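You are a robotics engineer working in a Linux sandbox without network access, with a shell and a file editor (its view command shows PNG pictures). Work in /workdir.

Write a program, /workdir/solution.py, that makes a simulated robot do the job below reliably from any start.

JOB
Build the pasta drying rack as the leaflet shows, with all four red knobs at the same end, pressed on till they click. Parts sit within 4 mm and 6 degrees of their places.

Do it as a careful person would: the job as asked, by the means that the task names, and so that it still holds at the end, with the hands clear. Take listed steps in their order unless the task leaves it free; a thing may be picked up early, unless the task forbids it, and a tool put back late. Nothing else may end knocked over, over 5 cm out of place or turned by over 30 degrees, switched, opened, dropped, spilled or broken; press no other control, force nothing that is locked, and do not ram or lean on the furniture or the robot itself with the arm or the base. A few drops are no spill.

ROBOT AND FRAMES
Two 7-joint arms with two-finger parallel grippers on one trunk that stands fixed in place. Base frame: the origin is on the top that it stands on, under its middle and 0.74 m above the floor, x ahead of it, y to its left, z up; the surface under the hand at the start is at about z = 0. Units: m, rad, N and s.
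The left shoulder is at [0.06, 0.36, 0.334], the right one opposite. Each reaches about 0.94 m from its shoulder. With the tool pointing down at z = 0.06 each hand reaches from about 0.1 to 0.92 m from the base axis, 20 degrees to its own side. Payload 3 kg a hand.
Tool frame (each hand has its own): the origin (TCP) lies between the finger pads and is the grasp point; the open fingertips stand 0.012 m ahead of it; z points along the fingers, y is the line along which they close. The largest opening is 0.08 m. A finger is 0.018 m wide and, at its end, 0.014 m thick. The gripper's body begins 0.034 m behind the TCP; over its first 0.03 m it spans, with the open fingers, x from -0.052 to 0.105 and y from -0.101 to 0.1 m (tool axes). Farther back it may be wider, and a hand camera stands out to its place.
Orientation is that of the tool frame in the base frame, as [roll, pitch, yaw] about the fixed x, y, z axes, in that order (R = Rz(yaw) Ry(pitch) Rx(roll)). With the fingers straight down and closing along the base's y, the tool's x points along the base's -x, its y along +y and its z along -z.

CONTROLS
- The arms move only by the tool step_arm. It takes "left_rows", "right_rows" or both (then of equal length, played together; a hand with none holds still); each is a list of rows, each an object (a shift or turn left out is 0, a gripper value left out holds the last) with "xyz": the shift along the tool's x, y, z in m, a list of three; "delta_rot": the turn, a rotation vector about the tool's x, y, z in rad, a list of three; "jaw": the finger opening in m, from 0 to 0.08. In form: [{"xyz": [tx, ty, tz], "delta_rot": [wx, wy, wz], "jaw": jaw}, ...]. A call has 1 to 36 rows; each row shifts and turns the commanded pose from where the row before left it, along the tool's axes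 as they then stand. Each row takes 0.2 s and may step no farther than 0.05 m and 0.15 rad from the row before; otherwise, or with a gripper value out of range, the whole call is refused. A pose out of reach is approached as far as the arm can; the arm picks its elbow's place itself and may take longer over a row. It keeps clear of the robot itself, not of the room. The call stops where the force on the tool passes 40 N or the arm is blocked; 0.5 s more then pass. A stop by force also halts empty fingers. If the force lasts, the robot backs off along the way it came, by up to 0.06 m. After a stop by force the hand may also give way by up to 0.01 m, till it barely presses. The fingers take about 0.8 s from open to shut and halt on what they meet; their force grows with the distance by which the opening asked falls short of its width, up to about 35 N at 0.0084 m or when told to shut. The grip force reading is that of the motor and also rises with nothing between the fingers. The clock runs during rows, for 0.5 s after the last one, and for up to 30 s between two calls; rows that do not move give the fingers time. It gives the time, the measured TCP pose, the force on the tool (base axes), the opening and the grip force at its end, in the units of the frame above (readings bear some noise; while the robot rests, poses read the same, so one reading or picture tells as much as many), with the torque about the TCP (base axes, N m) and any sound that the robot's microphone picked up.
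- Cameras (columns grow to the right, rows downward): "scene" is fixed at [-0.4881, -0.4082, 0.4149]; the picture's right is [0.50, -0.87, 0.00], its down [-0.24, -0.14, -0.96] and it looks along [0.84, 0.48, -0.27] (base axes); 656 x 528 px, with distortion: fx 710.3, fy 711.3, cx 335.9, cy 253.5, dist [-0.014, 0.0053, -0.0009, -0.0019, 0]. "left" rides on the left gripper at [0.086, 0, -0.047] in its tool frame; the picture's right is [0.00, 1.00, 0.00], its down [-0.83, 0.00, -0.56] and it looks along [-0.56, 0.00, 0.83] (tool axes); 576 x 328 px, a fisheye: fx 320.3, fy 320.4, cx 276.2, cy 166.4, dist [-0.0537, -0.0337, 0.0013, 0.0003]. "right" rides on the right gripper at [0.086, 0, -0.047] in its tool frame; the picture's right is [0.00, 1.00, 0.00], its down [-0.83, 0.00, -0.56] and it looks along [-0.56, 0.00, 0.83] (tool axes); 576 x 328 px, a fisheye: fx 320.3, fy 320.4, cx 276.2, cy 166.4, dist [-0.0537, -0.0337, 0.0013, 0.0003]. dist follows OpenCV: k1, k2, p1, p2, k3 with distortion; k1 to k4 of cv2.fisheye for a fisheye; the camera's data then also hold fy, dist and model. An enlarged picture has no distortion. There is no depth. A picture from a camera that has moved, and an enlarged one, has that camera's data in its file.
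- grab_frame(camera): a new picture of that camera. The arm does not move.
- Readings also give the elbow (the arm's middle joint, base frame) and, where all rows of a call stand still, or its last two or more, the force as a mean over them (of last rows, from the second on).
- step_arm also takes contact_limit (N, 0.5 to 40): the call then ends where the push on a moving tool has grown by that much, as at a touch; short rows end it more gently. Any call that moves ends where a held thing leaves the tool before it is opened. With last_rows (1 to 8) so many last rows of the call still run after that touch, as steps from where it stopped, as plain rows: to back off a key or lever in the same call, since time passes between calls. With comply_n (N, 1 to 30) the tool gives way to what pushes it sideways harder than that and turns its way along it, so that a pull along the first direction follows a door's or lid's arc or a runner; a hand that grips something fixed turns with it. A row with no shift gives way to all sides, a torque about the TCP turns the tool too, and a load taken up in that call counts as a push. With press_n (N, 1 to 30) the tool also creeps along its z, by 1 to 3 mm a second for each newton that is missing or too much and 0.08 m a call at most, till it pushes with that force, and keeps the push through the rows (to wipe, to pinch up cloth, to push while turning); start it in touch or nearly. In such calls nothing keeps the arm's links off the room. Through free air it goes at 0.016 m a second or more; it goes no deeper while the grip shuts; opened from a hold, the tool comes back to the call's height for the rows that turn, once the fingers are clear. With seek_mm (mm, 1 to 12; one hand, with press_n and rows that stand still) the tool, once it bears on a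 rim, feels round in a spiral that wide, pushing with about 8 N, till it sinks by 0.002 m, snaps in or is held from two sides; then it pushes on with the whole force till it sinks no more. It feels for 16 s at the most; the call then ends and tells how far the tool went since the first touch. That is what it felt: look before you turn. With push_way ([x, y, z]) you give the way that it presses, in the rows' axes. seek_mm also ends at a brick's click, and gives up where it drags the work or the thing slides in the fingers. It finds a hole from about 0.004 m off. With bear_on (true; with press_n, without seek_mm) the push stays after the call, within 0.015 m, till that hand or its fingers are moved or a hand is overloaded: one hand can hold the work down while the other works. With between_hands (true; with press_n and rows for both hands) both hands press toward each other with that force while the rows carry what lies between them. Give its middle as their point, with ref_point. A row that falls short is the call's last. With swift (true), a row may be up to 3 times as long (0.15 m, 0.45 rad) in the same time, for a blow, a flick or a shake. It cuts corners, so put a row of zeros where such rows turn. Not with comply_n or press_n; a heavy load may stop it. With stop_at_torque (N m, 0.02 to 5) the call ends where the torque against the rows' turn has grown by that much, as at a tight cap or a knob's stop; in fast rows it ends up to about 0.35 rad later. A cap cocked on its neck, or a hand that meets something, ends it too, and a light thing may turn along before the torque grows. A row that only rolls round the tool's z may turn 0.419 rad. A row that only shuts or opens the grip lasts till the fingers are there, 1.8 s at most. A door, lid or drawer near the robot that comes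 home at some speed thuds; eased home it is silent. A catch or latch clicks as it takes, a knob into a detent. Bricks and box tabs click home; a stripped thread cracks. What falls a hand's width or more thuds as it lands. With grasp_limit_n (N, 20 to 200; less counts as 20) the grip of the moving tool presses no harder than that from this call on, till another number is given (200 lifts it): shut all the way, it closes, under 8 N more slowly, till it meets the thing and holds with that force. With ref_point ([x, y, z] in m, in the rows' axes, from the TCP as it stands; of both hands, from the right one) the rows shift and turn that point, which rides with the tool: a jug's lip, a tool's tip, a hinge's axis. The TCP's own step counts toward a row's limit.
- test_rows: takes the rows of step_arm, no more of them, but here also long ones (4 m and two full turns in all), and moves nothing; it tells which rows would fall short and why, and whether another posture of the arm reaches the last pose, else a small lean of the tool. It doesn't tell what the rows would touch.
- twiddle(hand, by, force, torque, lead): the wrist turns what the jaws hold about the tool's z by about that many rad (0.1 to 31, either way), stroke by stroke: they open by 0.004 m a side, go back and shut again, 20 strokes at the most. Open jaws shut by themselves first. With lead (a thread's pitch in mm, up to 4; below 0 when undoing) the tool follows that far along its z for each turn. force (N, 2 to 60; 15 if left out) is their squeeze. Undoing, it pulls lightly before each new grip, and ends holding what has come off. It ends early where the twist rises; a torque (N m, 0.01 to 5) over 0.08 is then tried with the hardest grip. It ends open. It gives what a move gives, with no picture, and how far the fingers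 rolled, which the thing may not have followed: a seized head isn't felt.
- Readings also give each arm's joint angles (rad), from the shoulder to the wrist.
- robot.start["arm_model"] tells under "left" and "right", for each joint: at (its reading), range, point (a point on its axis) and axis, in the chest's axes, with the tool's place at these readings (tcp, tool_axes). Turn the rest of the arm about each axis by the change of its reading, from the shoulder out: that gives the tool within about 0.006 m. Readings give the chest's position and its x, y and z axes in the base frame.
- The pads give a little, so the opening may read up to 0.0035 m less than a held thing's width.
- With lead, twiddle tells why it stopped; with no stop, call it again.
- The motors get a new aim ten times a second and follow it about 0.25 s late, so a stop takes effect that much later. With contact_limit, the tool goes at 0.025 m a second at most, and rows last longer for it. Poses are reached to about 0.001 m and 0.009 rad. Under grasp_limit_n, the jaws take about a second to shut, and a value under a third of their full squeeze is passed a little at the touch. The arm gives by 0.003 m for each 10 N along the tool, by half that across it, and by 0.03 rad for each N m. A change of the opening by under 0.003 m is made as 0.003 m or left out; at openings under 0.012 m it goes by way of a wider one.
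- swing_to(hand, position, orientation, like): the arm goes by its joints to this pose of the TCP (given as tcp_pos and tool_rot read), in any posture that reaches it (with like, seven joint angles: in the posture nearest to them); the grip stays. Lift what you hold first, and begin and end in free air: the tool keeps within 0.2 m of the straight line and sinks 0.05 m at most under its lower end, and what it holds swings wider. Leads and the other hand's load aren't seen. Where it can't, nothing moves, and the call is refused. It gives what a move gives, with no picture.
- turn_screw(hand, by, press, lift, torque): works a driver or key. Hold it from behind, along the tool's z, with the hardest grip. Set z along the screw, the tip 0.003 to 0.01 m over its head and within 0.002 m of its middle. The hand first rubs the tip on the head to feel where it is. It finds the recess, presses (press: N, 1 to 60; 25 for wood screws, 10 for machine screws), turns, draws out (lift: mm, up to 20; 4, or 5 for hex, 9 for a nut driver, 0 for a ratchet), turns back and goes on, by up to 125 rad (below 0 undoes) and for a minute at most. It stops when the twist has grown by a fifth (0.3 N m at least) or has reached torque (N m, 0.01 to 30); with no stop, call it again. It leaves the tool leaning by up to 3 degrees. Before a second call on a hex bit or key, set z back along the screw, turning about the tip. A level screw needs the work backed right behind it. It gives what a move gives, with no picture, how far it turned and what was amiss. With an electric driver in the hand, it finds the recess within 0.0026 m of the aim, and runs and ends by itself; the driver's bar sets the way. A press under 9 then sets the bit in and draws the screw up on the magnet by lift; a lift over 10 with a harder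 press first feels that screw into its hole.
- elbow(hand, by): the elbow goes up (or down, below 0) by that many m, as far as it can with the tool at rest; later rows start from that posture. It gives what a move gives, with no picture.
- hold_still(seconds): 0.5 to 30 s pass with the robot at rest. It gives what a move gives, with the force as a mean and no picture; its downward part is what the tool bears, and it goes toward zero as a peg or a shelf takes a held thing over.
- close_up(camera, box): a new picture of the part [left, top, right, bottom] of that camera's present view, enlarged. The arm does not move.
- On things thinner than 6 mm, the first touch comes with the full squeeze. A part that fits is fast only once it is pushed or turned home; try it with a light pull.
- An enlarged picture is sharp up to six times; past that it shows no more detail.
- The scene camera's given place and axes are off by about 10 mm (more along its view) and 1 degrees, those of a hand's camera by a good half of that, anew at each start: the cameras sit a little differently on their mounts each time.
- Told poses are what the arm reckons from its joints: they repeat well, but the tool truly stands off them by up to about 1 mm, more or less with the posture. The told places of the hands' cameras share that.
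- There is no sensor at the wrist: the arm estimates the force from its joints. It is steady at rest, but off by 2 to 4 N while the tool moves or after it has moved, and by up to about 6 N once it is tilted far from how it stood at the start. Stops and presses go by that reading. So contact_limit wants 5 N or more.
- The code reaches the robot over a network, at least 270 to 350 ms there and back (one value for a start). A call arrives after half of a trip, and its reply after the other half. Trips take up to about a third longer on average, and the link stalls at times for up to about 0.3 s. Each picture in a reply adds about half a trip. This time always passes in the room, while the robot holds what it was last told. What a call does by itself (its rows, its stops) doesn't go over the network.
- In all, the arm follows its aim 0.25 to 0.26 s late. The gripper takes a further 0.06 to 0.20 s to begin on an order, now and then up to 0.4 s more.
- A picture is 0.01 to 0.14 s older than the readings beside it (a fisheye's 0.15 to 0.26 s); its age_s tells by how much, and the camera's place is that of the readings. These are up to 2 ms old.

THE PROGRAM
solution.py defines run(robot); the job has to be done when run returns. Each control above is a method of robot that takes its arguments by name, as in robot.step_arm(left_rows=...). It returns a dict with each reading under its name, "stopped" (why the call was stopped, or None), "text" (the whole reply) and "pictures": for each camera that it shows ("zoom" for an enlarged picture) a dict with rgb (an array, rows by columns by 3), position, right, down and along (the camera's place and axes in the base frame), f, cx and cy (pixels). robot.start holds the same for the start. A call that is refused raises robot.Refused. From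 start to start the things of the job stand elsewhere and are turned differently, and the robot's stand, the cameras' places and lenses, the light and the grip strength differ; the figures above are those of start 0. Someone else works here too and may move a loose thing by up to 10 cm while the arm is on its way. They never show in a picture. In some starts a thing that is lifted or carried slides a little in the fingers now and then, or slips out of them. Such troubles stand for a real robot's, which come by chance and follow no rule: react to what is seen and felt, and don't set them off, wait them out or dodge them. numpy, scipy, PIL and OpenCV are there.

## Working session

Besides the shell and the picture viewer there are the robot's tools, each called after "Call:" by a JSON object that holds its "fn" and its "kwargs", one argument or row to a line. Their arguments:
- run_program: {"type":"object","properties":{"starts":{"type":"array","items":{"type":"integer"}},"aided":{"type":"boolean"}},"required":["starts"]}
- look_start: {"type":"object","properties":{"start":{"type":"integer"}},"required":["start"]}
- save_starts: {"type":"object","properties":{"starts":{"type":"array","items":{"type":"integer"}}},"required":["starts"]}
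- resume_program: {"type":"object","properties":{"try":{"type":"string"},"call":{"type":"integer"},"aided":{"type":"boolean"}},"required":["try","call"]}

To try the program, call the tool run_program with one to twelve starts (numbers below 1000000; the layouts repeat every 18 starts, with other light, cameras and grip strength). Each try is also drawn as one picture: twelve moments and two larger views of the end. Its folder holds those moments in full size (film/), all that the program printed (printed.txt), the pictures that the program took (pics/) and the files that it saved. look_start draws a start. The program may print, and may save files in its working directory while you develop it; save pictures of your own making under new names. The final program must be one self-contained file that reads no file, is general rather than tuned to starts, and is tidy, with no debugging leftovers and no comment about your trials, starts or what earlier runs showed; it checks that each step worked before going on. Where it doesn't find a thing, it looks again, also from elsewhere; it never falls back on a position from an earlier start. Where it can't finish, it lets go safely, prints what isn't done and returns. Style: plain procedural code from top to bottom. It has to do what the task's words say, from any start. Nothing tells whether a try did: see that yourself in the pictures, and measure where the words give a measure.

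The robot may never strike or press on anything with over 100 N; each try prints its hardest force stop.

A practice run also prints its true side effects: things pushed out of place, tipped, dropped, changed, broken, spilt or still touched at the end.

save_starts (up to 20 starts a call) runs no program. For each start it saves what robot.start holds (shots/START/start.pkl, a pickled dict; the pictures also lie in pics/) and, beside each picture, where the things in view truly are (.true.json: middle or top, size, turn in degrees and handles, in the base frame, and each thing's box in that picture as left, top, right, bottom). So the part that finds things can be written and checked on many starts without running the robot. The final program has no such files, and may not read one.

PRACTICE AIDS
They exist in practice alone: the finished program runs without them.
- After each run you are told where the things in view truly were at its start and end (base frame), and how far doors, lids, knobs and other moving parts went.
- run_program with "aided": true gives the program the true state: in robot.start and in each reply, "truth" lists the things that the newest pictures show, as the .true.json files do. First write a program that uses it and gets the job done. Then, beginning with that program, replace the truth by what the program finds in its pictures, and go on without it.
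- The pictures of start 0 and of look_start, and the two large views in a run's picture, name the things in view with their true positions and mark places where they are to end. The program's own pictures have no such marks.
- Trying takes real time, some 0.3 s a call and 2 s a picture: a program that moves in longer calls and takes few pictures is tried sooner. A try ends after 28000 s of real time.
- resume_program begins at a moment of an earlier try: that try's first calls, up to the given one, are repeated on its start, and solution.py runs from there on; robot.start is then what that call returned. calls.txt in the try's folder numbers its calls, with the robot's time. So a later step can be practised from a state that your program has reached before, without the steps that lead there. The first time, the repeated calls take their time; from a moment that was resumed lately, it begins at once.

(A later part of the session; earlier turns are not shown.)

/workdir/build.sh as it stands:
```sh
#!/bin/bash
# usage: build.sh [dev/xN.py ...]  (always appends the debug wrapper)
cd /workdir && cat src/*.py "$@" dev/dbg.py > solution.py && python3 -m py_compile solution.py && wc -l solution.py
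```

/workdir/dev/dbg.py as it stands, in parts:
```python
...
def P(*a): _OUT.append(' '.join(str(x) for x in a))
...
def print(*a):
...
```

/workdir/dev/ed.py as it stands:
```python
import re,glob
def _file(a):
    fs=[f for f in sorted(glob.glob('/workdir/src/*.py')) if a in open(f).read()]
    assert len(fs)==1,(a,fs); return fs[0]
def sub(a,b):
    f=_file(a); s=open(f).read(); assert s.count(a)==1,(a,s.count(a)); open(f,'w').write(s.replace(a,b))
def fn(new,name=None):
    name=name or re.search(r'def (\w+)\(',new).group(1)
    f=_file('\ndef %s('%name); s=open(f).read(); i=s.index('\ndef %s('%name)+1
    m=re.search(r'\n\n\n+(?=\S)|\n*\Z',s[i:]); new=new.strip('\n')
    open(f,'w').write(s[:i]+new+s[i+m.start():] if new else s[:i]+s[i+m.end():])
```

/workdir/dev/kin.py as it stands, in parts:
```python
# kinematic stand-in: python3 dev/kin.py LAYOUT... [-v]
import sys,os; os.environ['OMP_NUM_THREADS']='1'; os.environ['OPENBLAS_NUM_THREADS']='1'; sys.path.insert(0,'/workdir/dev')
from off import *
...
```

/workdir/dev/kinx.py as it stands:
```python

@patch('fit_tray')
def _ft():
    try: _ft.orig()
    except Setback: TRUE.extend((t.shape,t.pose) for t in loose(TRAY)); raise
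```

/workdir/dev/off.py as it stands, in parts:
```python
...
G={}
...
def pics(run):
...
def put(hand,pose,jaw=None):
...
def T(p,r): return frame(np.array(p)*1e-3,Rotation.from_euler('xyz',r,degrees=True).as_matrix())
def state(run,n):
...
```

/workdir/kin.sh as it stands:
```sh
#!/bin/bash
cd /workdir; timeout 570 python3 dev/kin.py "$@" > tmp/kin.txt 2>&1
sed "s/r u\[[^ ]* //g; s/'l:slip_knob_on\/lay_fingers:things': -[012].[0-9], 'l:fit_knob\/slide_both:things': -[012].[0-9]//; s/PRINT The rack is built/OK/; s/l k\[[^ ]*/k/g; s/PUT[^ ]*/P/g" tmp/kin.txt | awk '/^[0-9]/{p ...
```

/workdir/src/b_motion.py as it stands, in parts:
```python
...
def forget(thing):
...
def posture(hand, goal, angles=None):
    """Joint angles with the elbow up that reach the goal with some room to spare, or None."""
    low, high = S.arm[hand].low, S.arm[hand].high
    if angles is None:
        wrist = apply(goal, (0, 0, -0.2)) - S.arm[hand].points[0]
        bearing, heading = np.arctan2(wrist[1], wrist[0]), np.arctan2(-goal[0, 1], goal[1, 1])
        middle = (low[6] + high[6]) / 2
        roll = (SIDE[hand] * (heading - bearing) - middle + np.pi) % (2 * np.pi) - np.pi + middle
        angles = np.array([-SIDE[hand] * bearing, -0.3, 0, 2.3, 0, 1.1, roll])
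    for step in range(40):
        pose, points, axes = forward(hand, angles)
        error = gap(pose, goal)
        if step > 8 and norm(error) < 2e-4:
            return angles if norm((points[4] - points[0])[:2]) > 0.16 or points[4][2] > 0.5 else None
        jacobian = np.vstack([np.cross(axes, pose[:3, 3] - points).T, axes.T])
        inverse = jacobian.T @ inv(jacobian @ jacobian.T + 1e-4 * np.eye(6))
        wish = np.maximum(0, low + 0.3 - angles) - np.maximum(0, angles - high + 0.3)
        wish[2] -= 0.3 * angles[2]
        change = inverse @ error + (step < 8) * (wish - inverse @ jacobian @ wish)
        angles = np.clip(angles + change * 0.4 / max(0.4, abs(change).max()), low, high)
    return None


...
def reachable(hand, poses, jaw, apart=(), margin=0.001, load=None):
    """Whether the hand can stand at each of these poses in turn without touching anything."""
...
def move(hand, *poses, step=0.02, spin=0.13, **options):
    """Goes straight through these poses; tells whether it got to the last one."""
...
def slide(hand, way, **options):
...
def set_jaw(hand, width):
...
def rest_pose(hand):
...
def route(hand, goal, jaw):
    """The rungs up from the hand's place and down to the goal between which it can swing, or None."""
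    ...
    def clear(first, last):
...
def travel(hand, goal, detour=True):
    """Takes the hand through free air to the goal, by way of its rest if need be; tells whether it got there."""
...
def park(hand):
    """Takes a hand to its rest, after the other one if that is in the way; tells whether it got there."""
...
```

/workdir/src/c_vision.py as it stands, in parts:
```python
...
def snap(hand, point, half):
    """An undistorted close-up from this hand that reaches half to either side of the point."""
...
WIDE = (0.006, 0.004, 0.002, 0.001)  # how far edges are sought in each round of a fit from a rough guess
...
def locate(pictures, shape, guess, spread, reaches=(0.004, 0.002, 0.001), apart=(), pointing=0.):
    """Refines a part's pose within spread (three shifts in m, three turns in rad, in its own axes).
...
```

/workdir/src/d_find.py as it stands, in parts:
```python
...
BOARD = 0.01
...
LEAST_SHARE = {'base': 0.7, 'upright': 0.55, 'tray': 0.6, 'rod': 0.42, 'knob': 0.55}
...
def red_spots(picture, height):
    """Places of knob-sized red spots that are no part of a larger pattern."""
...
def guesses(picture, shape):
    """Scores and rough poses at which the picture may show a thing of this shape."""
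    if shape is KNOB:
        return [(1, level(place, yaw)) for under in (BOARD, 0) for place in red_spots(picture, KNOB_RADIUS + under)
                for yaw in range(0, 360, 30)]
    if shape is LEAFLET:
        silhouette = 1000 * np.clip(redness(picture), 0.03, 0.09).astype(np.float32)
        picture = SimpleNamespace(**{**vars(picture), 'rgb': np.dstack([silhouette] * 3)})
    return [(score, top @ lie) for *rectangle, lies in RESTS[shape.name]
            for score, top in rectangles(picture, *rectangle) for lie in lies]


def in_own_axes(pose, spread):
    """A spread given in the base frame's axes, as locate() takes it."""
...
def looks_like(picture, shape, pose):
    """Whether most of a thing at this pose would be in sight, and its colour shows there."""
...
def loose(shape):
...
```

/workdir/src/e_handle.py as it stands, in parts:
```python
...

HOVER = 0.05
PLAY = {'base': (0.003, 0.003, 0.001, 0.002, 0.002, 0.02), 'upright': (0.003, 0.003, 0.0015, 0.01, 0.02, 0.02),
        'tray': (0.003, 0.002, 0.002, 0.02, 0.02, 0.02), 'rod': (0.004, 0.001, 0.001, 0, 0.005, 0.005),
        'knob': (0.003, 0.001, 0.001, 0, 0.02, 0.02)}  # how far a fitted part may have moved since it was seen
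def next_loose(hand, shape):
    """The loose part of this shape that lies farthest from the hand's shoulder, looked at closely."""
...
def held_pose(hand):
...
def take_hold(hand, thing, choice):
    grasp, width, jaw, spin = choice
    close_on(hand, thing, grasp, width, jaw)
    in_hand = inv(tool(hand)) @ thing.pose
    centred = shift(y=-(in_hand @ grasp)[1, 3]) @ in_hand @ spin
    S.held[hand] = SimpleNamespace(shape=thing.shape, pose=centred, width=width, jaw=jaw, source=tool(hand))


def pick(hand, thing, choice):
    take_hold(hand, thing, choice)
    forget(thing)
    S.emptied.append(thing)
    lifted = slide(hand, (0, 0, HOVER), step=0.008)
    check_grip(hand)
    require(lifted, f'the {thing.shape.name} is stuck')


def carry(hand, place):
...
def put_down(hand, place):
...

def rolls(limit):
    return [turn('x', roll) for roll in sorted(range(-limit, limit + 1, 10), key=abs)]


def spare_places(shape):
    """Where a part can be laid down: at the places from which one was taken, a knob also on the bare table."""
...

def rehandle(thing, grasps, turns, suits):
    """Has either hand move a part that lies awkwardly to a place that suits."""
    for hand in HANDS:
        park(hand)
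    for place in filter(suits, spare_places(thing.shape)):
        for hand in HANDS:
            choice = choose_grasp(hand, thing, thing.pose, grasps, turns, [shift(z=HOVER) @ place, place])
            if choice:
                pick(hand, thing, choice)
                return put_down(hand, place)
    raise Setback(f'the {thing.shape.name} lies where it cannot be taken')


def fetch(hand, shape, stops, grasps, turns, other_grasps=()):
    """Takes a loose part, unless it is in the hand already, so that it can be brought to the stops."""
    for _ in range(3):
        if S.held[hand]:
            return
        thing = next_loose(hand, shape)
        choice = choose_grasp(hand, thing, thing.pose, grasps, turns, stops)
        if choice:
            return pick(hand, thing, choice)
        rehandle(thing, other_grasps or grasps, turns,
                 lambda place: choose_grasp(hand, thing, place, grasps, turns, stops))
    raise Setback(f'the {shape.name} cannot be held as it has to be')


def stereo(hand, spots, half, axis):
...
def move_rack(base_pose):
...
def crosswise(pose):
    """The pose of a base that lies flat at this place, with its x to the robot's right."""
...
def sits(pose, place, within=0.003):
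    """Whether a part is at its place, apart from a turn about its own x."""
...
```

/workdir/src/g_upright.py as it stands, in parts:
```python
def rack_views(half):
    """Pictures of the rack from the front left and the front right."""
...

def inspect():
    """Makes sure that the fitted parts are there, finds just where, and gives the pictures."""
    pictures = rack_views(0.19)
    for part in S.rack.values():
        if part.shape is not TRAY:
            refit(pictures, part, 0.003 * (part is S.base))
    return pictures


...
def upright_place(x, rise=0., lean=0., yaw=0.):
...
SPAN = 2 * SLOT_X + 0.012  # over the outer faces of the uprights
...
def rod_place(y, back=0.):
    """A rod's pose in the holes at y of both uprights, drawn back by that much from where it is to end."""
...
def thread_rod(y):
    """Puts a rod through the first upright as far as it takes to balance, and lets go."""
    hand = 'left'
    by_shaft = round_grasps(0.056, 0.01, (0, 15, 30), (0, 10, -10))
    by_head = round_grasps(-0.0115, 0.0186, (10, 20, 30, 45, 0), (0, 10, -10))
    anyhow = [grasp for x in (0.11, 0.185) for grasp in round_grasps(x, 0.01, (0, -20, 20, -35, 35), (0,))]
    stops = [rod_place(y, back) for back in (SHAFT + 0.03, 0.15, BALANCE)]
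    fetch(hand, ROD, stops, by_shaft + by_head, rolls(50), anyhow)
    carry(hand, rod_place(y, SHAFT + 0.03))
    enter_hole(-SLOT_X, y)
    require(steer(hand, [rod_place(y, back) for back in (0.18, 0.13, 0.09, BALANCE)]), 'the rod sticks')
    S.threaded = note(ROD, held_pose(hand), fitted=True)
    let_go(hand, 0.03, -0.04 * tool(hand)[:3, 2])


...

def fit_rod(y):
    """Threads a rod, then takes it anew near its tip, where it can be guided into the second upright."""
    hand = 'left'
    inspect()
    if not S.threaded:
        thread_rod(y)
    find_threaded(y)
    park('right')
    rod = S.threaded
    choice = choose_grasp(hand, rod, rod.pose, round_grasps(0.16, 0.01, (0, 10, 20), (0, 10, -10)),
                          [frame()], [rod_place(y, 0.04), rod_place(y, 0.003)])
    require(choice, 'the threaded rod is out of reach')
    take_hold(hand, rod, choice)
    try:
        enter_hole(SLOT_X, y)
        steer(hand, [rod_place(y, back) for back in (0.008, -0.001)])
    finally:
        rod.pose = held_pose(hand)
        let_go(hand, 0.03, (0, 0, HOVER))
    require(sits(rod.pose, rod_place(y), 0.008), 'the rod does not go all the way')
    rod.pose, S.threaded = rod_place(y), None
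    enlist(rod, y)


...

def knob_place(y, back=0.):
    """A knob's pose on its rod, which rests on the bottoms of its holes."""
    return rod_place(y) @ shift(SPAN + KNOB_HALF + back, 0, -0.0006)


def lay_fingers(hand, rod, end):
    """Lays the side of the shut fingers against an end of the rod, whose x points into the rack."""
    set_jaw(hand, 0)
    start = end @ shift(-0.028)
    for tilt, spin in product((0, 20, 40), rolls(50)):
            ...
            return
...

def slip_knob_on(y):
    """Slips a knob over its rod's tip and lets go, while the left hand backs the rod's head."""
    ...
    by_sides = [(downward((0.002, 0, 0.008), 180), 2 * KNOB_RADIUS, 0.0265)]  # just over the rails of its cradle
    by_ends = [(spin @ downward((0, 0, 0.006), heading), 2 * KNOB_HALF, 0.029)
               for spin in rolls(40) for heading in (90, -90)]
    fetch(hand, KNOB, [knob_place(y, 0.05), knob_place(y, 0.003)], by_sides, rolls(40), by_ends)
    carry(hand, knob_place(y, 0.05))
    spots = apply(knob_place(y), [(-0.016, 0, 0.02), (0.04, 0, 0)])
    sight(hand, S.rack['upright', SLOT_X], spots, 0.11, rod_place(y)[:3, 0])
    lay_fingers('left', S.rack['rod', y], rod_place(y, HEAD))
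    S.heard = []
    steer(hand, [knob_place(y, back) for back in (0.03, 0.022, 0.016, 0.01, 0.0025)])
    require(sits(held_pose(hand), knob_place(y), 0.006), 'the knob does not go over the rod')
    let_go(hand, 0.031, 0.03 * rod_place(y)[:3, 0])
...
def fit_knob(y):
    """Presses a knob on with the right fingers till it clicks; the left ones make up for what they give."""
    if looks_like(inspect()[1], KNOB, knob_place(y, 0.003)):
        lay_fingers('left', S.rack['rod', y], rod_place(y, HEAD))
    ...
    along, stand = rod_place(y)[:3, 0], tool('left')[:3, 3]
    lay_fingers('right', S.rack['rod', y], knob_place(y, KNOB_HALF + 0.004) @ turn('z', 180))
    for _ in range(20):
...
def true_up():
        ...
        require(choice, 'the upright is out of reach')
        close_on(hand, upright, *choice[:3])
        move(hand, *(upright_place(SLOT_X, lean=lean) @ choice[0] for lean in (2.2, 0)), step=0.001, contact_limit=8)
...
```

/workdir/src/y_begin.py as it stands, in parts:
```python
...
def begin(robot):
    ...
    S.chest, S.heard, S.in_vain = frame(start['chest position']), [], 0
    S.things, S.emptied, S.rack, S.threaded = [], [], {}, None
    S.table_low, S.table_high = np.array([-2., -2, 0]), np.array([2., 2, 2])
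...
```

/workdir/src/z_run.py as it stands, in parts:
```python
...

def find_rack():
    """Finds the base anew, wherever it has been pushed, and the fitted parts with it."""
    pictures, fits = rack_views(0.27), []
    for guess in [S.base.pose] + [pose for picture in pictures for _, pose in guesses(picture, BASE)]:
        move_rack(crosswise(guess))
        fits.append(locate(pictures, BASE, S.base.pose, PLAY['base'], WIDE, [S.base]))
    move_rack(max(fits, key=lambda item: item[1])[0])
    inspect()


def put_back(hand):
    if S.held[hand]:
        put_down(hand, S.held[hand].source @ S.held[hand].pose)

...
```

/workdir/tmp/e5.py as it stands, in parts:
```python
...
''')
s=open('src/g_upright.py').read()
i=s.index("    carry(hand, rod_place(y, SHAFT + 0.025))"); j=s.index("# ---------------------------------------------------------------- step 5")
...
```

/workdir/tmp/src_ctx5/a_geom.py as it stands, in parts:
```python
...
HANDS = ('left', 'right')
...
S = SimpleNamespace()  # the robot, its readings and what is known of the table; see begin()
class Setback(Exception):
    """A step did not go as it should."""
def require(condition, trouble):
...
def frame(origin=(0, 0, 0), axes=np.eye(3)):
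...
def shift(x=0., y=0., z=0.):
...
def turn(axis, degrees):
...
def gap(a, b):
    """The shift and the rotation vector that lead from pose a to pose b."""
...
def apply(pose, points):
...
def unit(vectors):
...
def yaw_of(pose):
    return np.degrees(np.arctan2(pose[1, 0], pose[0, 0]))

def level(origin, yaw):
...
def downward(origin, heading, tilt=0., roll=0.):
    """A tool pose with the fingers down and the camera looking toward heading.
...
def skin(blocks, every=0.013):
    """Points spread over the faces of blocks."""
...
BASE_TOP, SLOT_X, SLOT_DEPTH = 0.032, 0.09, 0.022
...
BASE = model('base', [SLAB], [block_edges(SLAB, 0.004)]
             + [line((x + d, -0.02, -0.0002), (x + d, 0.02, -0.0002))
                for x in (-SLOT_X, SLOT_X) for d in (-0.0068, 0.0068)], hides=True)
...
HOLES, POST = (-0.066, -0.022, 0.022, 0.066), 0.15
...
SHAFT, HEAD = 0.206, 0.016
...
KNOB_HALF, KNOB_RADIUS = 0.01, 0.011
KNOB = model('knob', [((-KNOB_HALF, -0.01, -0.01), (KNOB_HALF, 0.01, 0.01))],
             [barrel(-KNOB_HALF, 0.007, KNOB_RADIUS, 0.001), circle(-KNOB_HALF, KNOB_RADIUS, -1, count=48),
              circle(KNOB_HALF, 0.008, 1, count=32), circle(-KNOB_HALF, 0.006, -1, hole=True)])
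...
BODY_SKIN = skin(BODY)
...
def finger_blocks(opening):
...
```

```bash
cd /workdir && cp -r src tmp/src_ctx7 && python3 - <<'X'
import sys; sys.path.insert(0,'dev')
from ed import *
sub("    return np.degrees(np.arctan2(pose[1, 0], pose[0, 0]))","    return np.degrees(np.arctan2(-pose[0, 1], pose[1, 1]))")
sub("np.arctan2(wrist[1], wrist[0]), np.arctan2(-goal[0, 1], goal[1, 1])","np.arctan2(wrist[1], wrist[0]), np.radians(yaw_of(goal))")
sub("""        return [(1, level(place, yaw)) for under in (BOARD, 0) for place in red_spots(picture, KNOB_RADIUS + under)
                for yaw in range(0, 360, 30)]
""","""        lies = [turn('z', yaw) for yaw in range(0, 360, 30)] + [turn('y', 90), turn('y', -90)]
        return [(1, frame(place) @ lie) for under in (BOARD, 0)
                for place in red_spots(picture, KNOB_RADIUS + under) for lie in lies]
""")
fn('''
def close_on(hand, thing, grasp, width, jaw, way_out=UP):
    """Goes near a thing, makes sure that it is still there, goes in and shuts the fingers on it."""
    set_jaw(hand, jaw)
    require(travel(hand, frame(way_out) @ thing.pose @ grasp), f'the way to the {thing.shape.name} is blocked')
    picture = snap(hand, (thing.pose @ grasp)[:3, 3], np.clip(thing.shape.radius + 0.02, 0.07, 0.11))
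    spread = in_own_axes(thing.pose, (0.002, 0.002, 0.0005, 0.003, 0.003, 0.02))
    pose, share = locate([picture], thing.shape, thing.pose, spread, apart=[thing])
    still_there = share > LEAST_SHARE[thing.shape.name] and norm(gap(pose, thing.pose)[:3]) < 0.0035
    require(still_there, f'the {thing.shape.name} has been moved')
    thing.pose = pose
    if not move(hand, pose @ grasp, step=0.0045, contact_limit=10):
        S.barred.append(pose @ grasp)
        raise Setback(f'the fingers met something beside the {thing.shape.name}')
    require(abs(set_jaw(hand, 0) - width) < 0.004, f'the fingers missed the {thing.shape.name}')
''')
sub("HOVER = 0.05\n","HOVER = 0.05\nUP = np.array([0, 0, HOVER])\n")
fn('''
def can_hold(hand, thing, poses, grasp, jaw):
    """Whether the hand has room, with this grasp on the part, at each of the part's poses."""
    lowest = apply(poses[-1], thing.shape.edges[:, :3])[:, 2].min()
    floor, tools = BOARD * (lowest > 0.005), [pose @ grasp for pose in poses]
    return (apply(tools[-1], skin(finger_blocks(jaw), 1))[:, 2].min() > floor + 0.0005
            and apply(tools[-1], BODY_SKIN)[:, 2].min() > floor + 0.015
            and reachable(hand, tools, jaw, [thing]))


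def ways_out(hand, thing, place, grasp, jaw):
    """Shifts by which the hand can draw the part from this place: upward, or toward the wrist's side.

    There is none where the fingers have met something before.
    """
    grip = place @ grasp
    if all(norm(grip[:3, 3] - old[:3, 3]) > 0.004 or abs(grip[:3, 1] @ old[:3, 1]) < 0.9 for old in S.barred):
        for way in (UP, 0.4 * UP - HOVER * unit(grip[:3, 2] * (1, 1, 0.01))):
            if can_hold(hand, thing, [frame(share * way) @ place for share in (1, 0.5, 0)], grasp, jaw):
                yield way


def choose_grasp(hand, thing, start, grasps, turns, stops):
    """The first of the grasps (pose on the part, width, jaw) with which the hand can take the part at start
    and bring it to the stops, with the way out and the first of the part's symmetric turns that allows it."""
    for grasp, width, jaw in grasps:
        for way_out in ways_out(hand, thing, start, grasp, jaw):
            spins = (spin for spin in turns if can_hold(hand, thing, [s @ inv(spin) for s in stops], grasp, jaw))
            for spin in islice(spins, 1):
                if route(hand, frame(way_out) @ start @ grasp, jaw):
                    return grasp, width, jaw, way_out, spin
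    return None
''','choose_grasp')
sub("""    grasp, width, jaw, spin = choice
    close_on(hand, thing, grasp, width, jaw)
""","""    grasp, width, jaw, way_out, spin = choice
    close_on(hand, thing, grasp, width, jaw, way_out)
""")
sub("    lifted = slide(hand, (0, 0, HOVER), step=0.008)","    lifted = slide(hand, choice[3], step=0.008)")
fn('''
def rehandle(thing, grasps, turns, suits):
    """Has either hand move a part that lies awkwardly to a place that suits.

    A part that stands on end is set down aslant, so that it tips onto its side.
    """
    for hand in HANDS:
        park(hand)
    usable = {hand: [(grasp, width, jaw) for grasp, width, jaw in grasps
                     if list(ways_out(hand, thing, thing.pose, grasp, jaw))] for hand in HANDS}
    for place in islice(filter(suits, spare_places(thing.shape)), 30):
        place = place @ turn('y', -30 * round(thing.pose[2, 0]))
        for hand in HANDS:
            choice = choose_grasp(hand, thing, thing.pose, usable[hand], turns, [frame(UP) @ place, place])
            if choice:
                pick(hand, thing, choice)
                return put_down(hand, place)
    S.barred = []
    raise Setback(f'the {thing.shape.name} lies where it cannot be taken')
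''')
fn('''
def fetch(hand, shape, stops, grasps, turns, other_grasps=()):
    """Takes a loose part, unless it is in the hand already, so that it can be brought to the stops."""
    for _ in range(3):
        if S.held[hand]:
            return
        thing = next_loose(hand, shape)
        choice = choose_grasp(hand, thing, thing.pose, grasps, turns, stops)
        if choice:
            return pick(hand, thing, choice)
        anyhow = (knob_grasps(thing), rolls(180)) if shape is KNOB else (other_grasps or grasps, turns)
        rehandle(thing, *anyhow, lambda place: choose_grasp(hand, thing, place, grasps, turns, stops))
    raise Setback(f'the {shape.name} cannot be held as it has to be')
''')
sub('''def rolls(limit):''','''def knob_grasps(knob):
    """Grasps from above on a knob as it rests: by its ends or its sides, in its middle or off it."""
    plumb = inv(knob.pose) @ level(knob.pose[:3, 3], yaw_of(knob.pose))
    headings = range(0, 360, 30) if abs(knob.pose[2, 0]) > 0.5 else (90, -90, 0, 180)
    spots = [((off, 0, 0.0075), heading) for off in (0, 0.007, -0.007) for heading in headings]
    return [(plumb @ turn('z', heading) @ downward(spot, 0, tilt), KNOB_HALF + KNOB_RADIUS, 0.029)
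            for tilt in (0, -20, 20, -30, -40) for spot, heading in spots + [((0, 0, 0.014), h) for h in (90, -90)]]


def rolls(limit):''')
sub("""    by_ends = [(spin @ downward((0, 0, 0.006), heading), 2 * KNOB_HALF, 0.029)
               for spin in rolls(40) for heading in (90, -90)]
    fetch(hand, KNOB, [knob_place(y, 0.05), knob_place(y, 0.003)], by_sides, rolls(40), by_ends)
    carry(hand, knob_place(y, 0.05))
    spots = apply(knob_place(y), [(-0.016, 0, 0.02), (0.04, 0, 0)])
""","""    fetch(hand, KNOB, [knob_place(y, 0.048), knob_place(y, 0.001)], by_sides, rolls(40))
    carry(hand, knob_place(y, 0.048))
    spots = apply(knob_place(y), [(-0.018, 0, 0.02), (0.038, 0, 0)])
""")
sub("(0.03, 0.022, 0.016, 0.01, 0.0025)","(0.028, 0.02, 0.014, 0.008, 0.0005)")
sub("sits(held_pose(hand), knob_place(y), 0.006)","sits(held_pose(hand), knob_place(y), 0.0045)")
sub("KNOB, knob_place(y, 0.003)):","KNOB, knob_place(y, 0.001)):")
sub("knob_place(y, KNOB_HALF + 0.004)","knob_place(y, KNOB_HALF + 0.002)")
sub("rod_place(y) @ shift(SPAN + KNOB_HALF + back, 0, -0.0006)","rod_place(y) @ shift(KNOB_SEAT + back, 0, -0.0006)")
sub("def knob_place(y, back=0.):","KNOB_SEAT = SHAFT - 0.002  # where the middle of a knob that has clicked lies on its rod\n\n\ndef knob_place(y, back=0.):")
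sub("""    inspect()
    return (all(sits(S.rack['upright', x].pose, upright_place(x)) for x in (-SLOT_X, SLOT_X))
            and all(sits(S.rack['knob', y].pose, upright_place(SPAN / 2 + KNOB_HALF) @ shift(y=y)) for y in HOLES))
""","""    inspect()
    knob_row = upright_place(KNOB_SEAT - SPAN / 2 - 0.0005)
    return (all(sits(S.rack['upright', x].pose, upright_place(x)) for x in (-SLOT_X, SLOT_X))
            and all(sits(S.rack['knob', y].pose, knob_row @ shift(y=y)) for y in HOLES))
""")
sub("close_on(hand, upright, *choice[:3])","close_on(hand, upright, *choice[:4])")
sub("S.things, S.emptied, S.rack, S.threaded = [], [], {}, None","S.things, S.emptied, S.barred, S.rack, S.threaded = [], [], [], {}, None")
fn('''
def find_rack():
    """Finds the base anew, wherever it has been pushed, and the fitted parts with it."""
    pictures, fits = rack_views(0.27), []
    for guess in [S.base.pose] + [pose for picture in pictures for _, pose in guesses(picture, BASE)]:
        move_rack(crosswise(guess))
        move_rack(locate(pictures, BASE, S.base.pose, PLAY['base'], WIDE, [S.base])[0])
        shares = [locate(pictures, part.shape, part.pose, PLAY[part.shape.name], WIDE, [part])[1]
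                  for part in S.rack.values() if part.shape.hides]
        fits.append((S.base.pose, sum(shares) + any(looks_like(p, BASE, S.base.pose) for p in pictures)))
    move_rack(max(fits, key=lambda item: item[1])[0])
    inspect()
''')
s=open('src/g_upright.py').read()
i=s.index('def lay_fingers'); j=s.index('def slip_knob_on'); lf=s[i:j]; s=s[:i]+s[j:]
s=s.replace('def fit_rod(y):',lf+'def fit_rod(y):')
open('src/g_upright.py','w').write(s)
sub("""    hand = 'left'
    inspect()
    if not S.threaded:
""","""    hand = 'left'
    inspect()
    for earlier in HOLES[:HOLES.index(y)]:  # rods work their way back as the uprights rock in their slots
        lay_fingers(hand, S.rack['rod', earlier], rod_place(earlier, HEAD))
        move(hand, S.haven[hand], step=0.01)
        S.rack['rod', earlier].pose = rod_place(earlier)
    if not S.threaded:
""")
X
grep -n "looks_like" src/*.py; sed -n 60,102p dev/kin.py
```

```text
src/d_find.py:101:def looks_like(picture, shape, pose):
src/d_find.py:124:            if vacant(shape, guess) and looks_like(picture, shape, guess):
src/d_find.py:194:    if not found and looks_like(above, shape, thing.pose):
src/g_upright.py:224:    if looks_like(inspect()[1], KNOB, knob_place(y, 0.001)):
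src/z_run.py:32:        fits.append((S.base.pose, sum(shares) + any(looks_like(p, BASE, S.base.pose) for p in pictures)))
def _(pictures,shape,*a,**k): return [note(sh,p) for sh,p in TRUE if sh is shape and G['missing'](sh) and not any(t.shape is sh and norm(t.pose[:3,3]-p[:3,3])<.003 for t in S.things)]
@patch('clutter')
def _():
    base=S.base; G['look_down']('right',(.3,.09,0),.39,.55)
    pts=[apply(P_,np.vstack([skin([((-a,-b,0),(a,b,.01))],.02),block_edges(((-a,-b,0),(a,b,.01)),.006)[:,:3]])) for P_,a,b in ((CUR[1],.14,.12),(CUR[2],.135,.11))]
    pts+=[apply(t.pose,t.shape.edges[::3,:3]) for t in S.things if t is not base]
    pts+=[circle(0,.085,1,count=60)[:,[1,2,0]]+S.arm[h].points[0]*(1,1,0) for h in HANDS]+[circle(0,.05,1)[:,[1,2,0]]]
    pts=np.vstack(pts); return pts[pts[:,2]<.06,:2]
@patch('close_on')
def _co(hand,thing,grasp,width,jaw,*a):
    W[0]=width
    try: _co.orig(hand,thing,grasp,width,jaw,*a)
    finally: W[0]=0
    TRUE[:]=[(s,p) for s,p in TRUE if not (s is thing.shape and norm(p[:3,3]-thing.pose[:3,3])<.003)]
@patch('put_down')
def _pd(hand,place):
    sh=S.held[hand].shape; _pd.orig(hand,place); TRUE.append((sh,place)); OUT.append('PUT%s'%np.rint([*place[:3,3]*1e3,yaw_of(place)]).astype(int).tolist())
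@patch('looks_like')
def _(*a): return False
def eul(p): return np.rint(Rotation.from_matrix(p[:3,:3]).as_euler('xyz',degrees=True)).astype(int).tolist()
@patch('pick')
def _cg(hand,thing,r):
    _cg.orig(hand,thing,r)
    if r: OUT.append('%s %s%s%s'%(hand[0],thing.shape.name[0],eul(r[0]@turn('y',180)),eul(r[3])))
    return r
G['P']=lambda *a:None; G['_fmt']=lambda a:''; G['_FLIM']=[0]; G['_resume']=lambda:False; G['_checkpoint']=lambda:None; G['print']=lambda *a:OUT.append('PRINT '+' '.join(map(str,a)))
if os.path.exists('/workdir/dev/kinx.py'): exec(open('/workdir/dev/kinx.py').read())
if 'run' not in G: exec(open('/workdir/dev/x5.py').read(),G)
G['attempt'].__kwdefaults__['tries']=4
def one(k):
    global CUR,TRUE
    CUR=layout(k); TRUE=list(CUR[0]); OUT.clear(); r=Robot(k); t=time.time()
    try: G['run'](r)
    except Setback as e: OUT.append('SETBACK %s %s'%(e,[f.name for f in traceback.extract_tb(e.__traceback__)][2:]))
    except Exception: OUT.append(traceback.format_exc())
    w={}
    for c,n in r.worst: w[n]=min(w.get(n,9),float(c))
    return '%d: %.0fs %d calls base %s %s\n   %s'%(k,time.time()-t,r.n,np.rint([*S.base.pose[:2,3]*1e3,yaw_of(S.base.pose)]) if getattr(S,'base',None) else None,w,' '.join(OUT).replace(', ',',').replace('][0,0,0]',']').replace('r k[0,0,180]','K'))
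if __name__=='__main__':
    from multiprocessing import Pool
    ks=[int(a) for a in sys.argv[1:]] or range(18)
    with Pool(os.cpu_count(),maxtasksperchild=1) as p:
        for o in p.imap(one,ks): print(o,flush=True)
```

```bash
cd /workdir && python3 - <<'X'
import sys; sys.path.insert(0,'dev')
from ed import *
sub("sum(shares) + any(looks_like(p, BASE, S.base.pose) for p in pictures)))","sum(shares)))")
X
sed -i 's/eul(r\[3\])/eul(r[4])/' dev/kin.py
cat > tmp/f44.py <<'X'
import sys,time; sys.path.insert(0,'dev')
from off import *
state('027_start44',640); P=pics('027_start44')
G['rack_views']=lambda h:[P[135],P[136]]; G['inspect']=lambda:0
mx=max
def m(f,key=None,*a): 
    if callable(key) and isinstance(f,list) and len(f)>3 and isinstance(f[0],tuple): print([(np.rint(p[:2,3]*1e3).tolist(),round(s,2)) for p,s in sorted(f,key=lambda i:-i[1])[:6]])
    return mx(f,key=key) if callable(key) else mx(f,key,*a) if key is not None else mx(f)
G['max']=m
t=time.time(); G['find_rack'](); print(time.time()-t)
X
python3 tmp/f44.py
cat > tmp/k39.py <<'X'
import sys,time,os; os.environ['OMP_NUM_THREADS']='1';sys.path.insert(0,'dev')
from off import *
state('027_start39',581)
k=loose(KNOB)[0]
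for o in loose(KNOB)[1:]: forget(o)
for h in HANDS: put(h,rest_pose(h),.03)
G['park']=lambda h:True
ob=np.array([(x,y) for x in np.arange(.2,.44,.01) for y in np.r_[np.arange(-.45,-.17,.01),np.arange(.2,.4,.01)]])
G['clutter']=lambda:ob
R=[]
G['pick']=lambda h,t,c:R.append((h[0],np.rint(np.degrees(np.arccos(-(t.pose@c[0])[2,2]))),int(c[3][2]*1e3))); G['put_down']=lambda h,p:R.append(np.rint([*p[:2,3]*1e3,yaw_of(p)]).tolist())
gr=[(downward((0.002, 0, 0.008), 180), 2 * KNOB_RADIUS, 0.0265)]; stops=[knob_place(.022, 0.048), knob_place(.022, 0.001)]
for p,r in [((295.2,24.2,11),(0,0,-96.8)),((295,24,11),(0,0,-20)),((250,-100,10),(0,90,0)),((350,-250,20),(0,-90,0)),((370,-100,11),(0,0,-90)),((370,-115,11),(0,0,-60)),((370,-130,11),(0,0,0)),((450,-20,11),(0,0,-90)),((480,-120,11),(0,0,60)),((120,-150,11),(0,0,-90)),((370,-70,43),(0,0,-90)),((325,0,43),(0,0,-90))]:
    k.pose=T(p,r); R.clear(); t=time.time()
    d=choose_grasp('right',k,k.pose,gr,rolls(40),stops)
    try: d or rehandle(k,knob_grasps(k),rolls(180),lambda place: choose_grasp('right', k, place, gr, rolls(40), stops))
    except Setback as e: R.append('NO')
    print(p,r,'direct' if d else R,'%.0fs'%(time.time()-t),flush=True)
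X
timeout 500 python3 tmp/k39.py
```

```text
[([371.0, 138.0], np.float64(1.9)), ([362.0, 138.0], np.float64(1.43)), ([362.0, 138.0], np.float64(1.42)), ([498.0, 91.0], np.float64(0.92)), ([498.0, 151.0], np.float64(0.91)), ([498.0, 171.0], np.float64(0.91))]
6.319322109222412
(295.2, 24.2, 11) (0, 0, -96.8) [('l', np.float64(20.0), 21), [182.0, 41.0, -90.0]] 2s
(295, 24, 11) (0, 0, -20) ['NO'] 10s
(250, -100, 10) (0, 90, 0) [('l', np.float64(20.0), 50), [160.0, 0.0, -45.0]] 20s
(350, -250, 20) (0, -90, 0) [('l', np.float64(20.0), 50), [182.0, 41.0, -90.0]] 9s
(370, -100, 11) (0, 0, -90) [('l', np.float64(20.0), 21), [182.0, 41.0, -90.0]] 2s
(370, -115, 11) (0, 0, -60) [('l', np.float64(20.0), 50), [182.0, 41.0, -90.0]] 2s
(370, -130, 11) (0, 0, 0) [('l', np.float64(20.0), 50), [182.0, 41.0, -90.0]] 2s
(450, -20, 11) (0, 0, -90) ['NO'] 10s
(480, -120, 11) (0, 0, 60) [('l', np.float64(20.0), 50), [182.0, 41.0, -90.0]] 2s
(120, -150, 11) (0, 0, -90) [('l', np.float64(0.0), 50), [182.0, 41.0, -90.0]] 2s
(370, -70, 43) (0, 0, -90) ['NO'] 10s
(325, 0, 43) (0, 0, -90) ['NO'] 10s
```

```bash
cd /workdir && ./kin.sh 7 11 12 13 14 15 16 17 | cut -c1-330; echo; ./build.sh
```

```text
7: 59s 489 calls base [370.  70. -90.] {'l:fit_rod/lay_fingers:things': -0.7}   r t[0,0,0][0,0,180] l r[10,-15,-3][30,0,0] l r[0,-15,0][10,0,0] l r[0,30,180] l r[0,45,180] K K K k P K OK.
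11: 62s 484 calls base [370. 150. -90.] {'r:go/travel:other': -1.4, 'l:fit_rod/lay_fingers:things': -0.7, }   r t[0,0,0][0,0,180] l r[0,-15,0][20,0,0] l r[0,0,0][10,0,0] l r[0,-15,0] l r[0,30,180] K K K k P K OK.
12: 67s 512 calls base [390.  90. -85.] {'l:thread_rod/let_go:other': -0.7, 'l:fit_rod/lay_fingers:things': -0.7}   r t[0,0,0][0,0,180] l r[0,-15,0][20,0,0] l r[0,-15,0][10,0,0] l r[0,30,180] l r[0,30,180] K k P K k P K k P K OK.
13: 77s 561 calls base [370.  -0. -90.] {}   r t[0,0,0][0,0,180] l r[10,-15,-3][30,0,0] l r[0,-15,0][10,0,0] l r[0,30,180] l r[0,35,0][-10,0,0] P l r[10,0,0][10,0,0] k P K k P K k P K k P K OK.
14: 54s 458 calls base [370. 135. -85.] {'l:fit_rod/lay_fingers:things': -0.7, 'r:go/travel:other': -2.6, }   r t[0,0,0][0,0,180] l r[0,-15,0][30,0,0] l r[0,-15,0][20,0,0] l r[0,30,180] l r[0,30,180] K K K K OK.
15: 73s 530 calls base [370.  60. -90.] {'l:fit_rod/lay_fingers:things': -0.7}   r t[0,0,0][0,0,180] l r[0,-15,0][20,0,0] l r[0,-15,0][10,0,0] l r[0,30,180] r r[0,0,0][-10,0,0] P l r[0,-15,0] K k P K k P K k P K OK.
16: 64s 520 calls base [370.   5. -90.] {'r:stereo/travel:other': -1.0}   r t[0,0,0][0,0,180] l r[0,-15,0][20,0,0] l r[0,-15,0][10,0,0] l r[0,-15,0] l r[0,30,180] K k P K k P K k P K OK.
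17: 62s 513 calls base [350. 100. -90.] {'l:fit_rod/lay_fingers:things': -0.7, }   r t[0,0,180] l r[0,-15,0][30,0,0] l r[0,-15,0][10,0,0] l r[0,30,180] l r[12,29,-174] K k P K k P K k P K OK.

1718 solution.py
```

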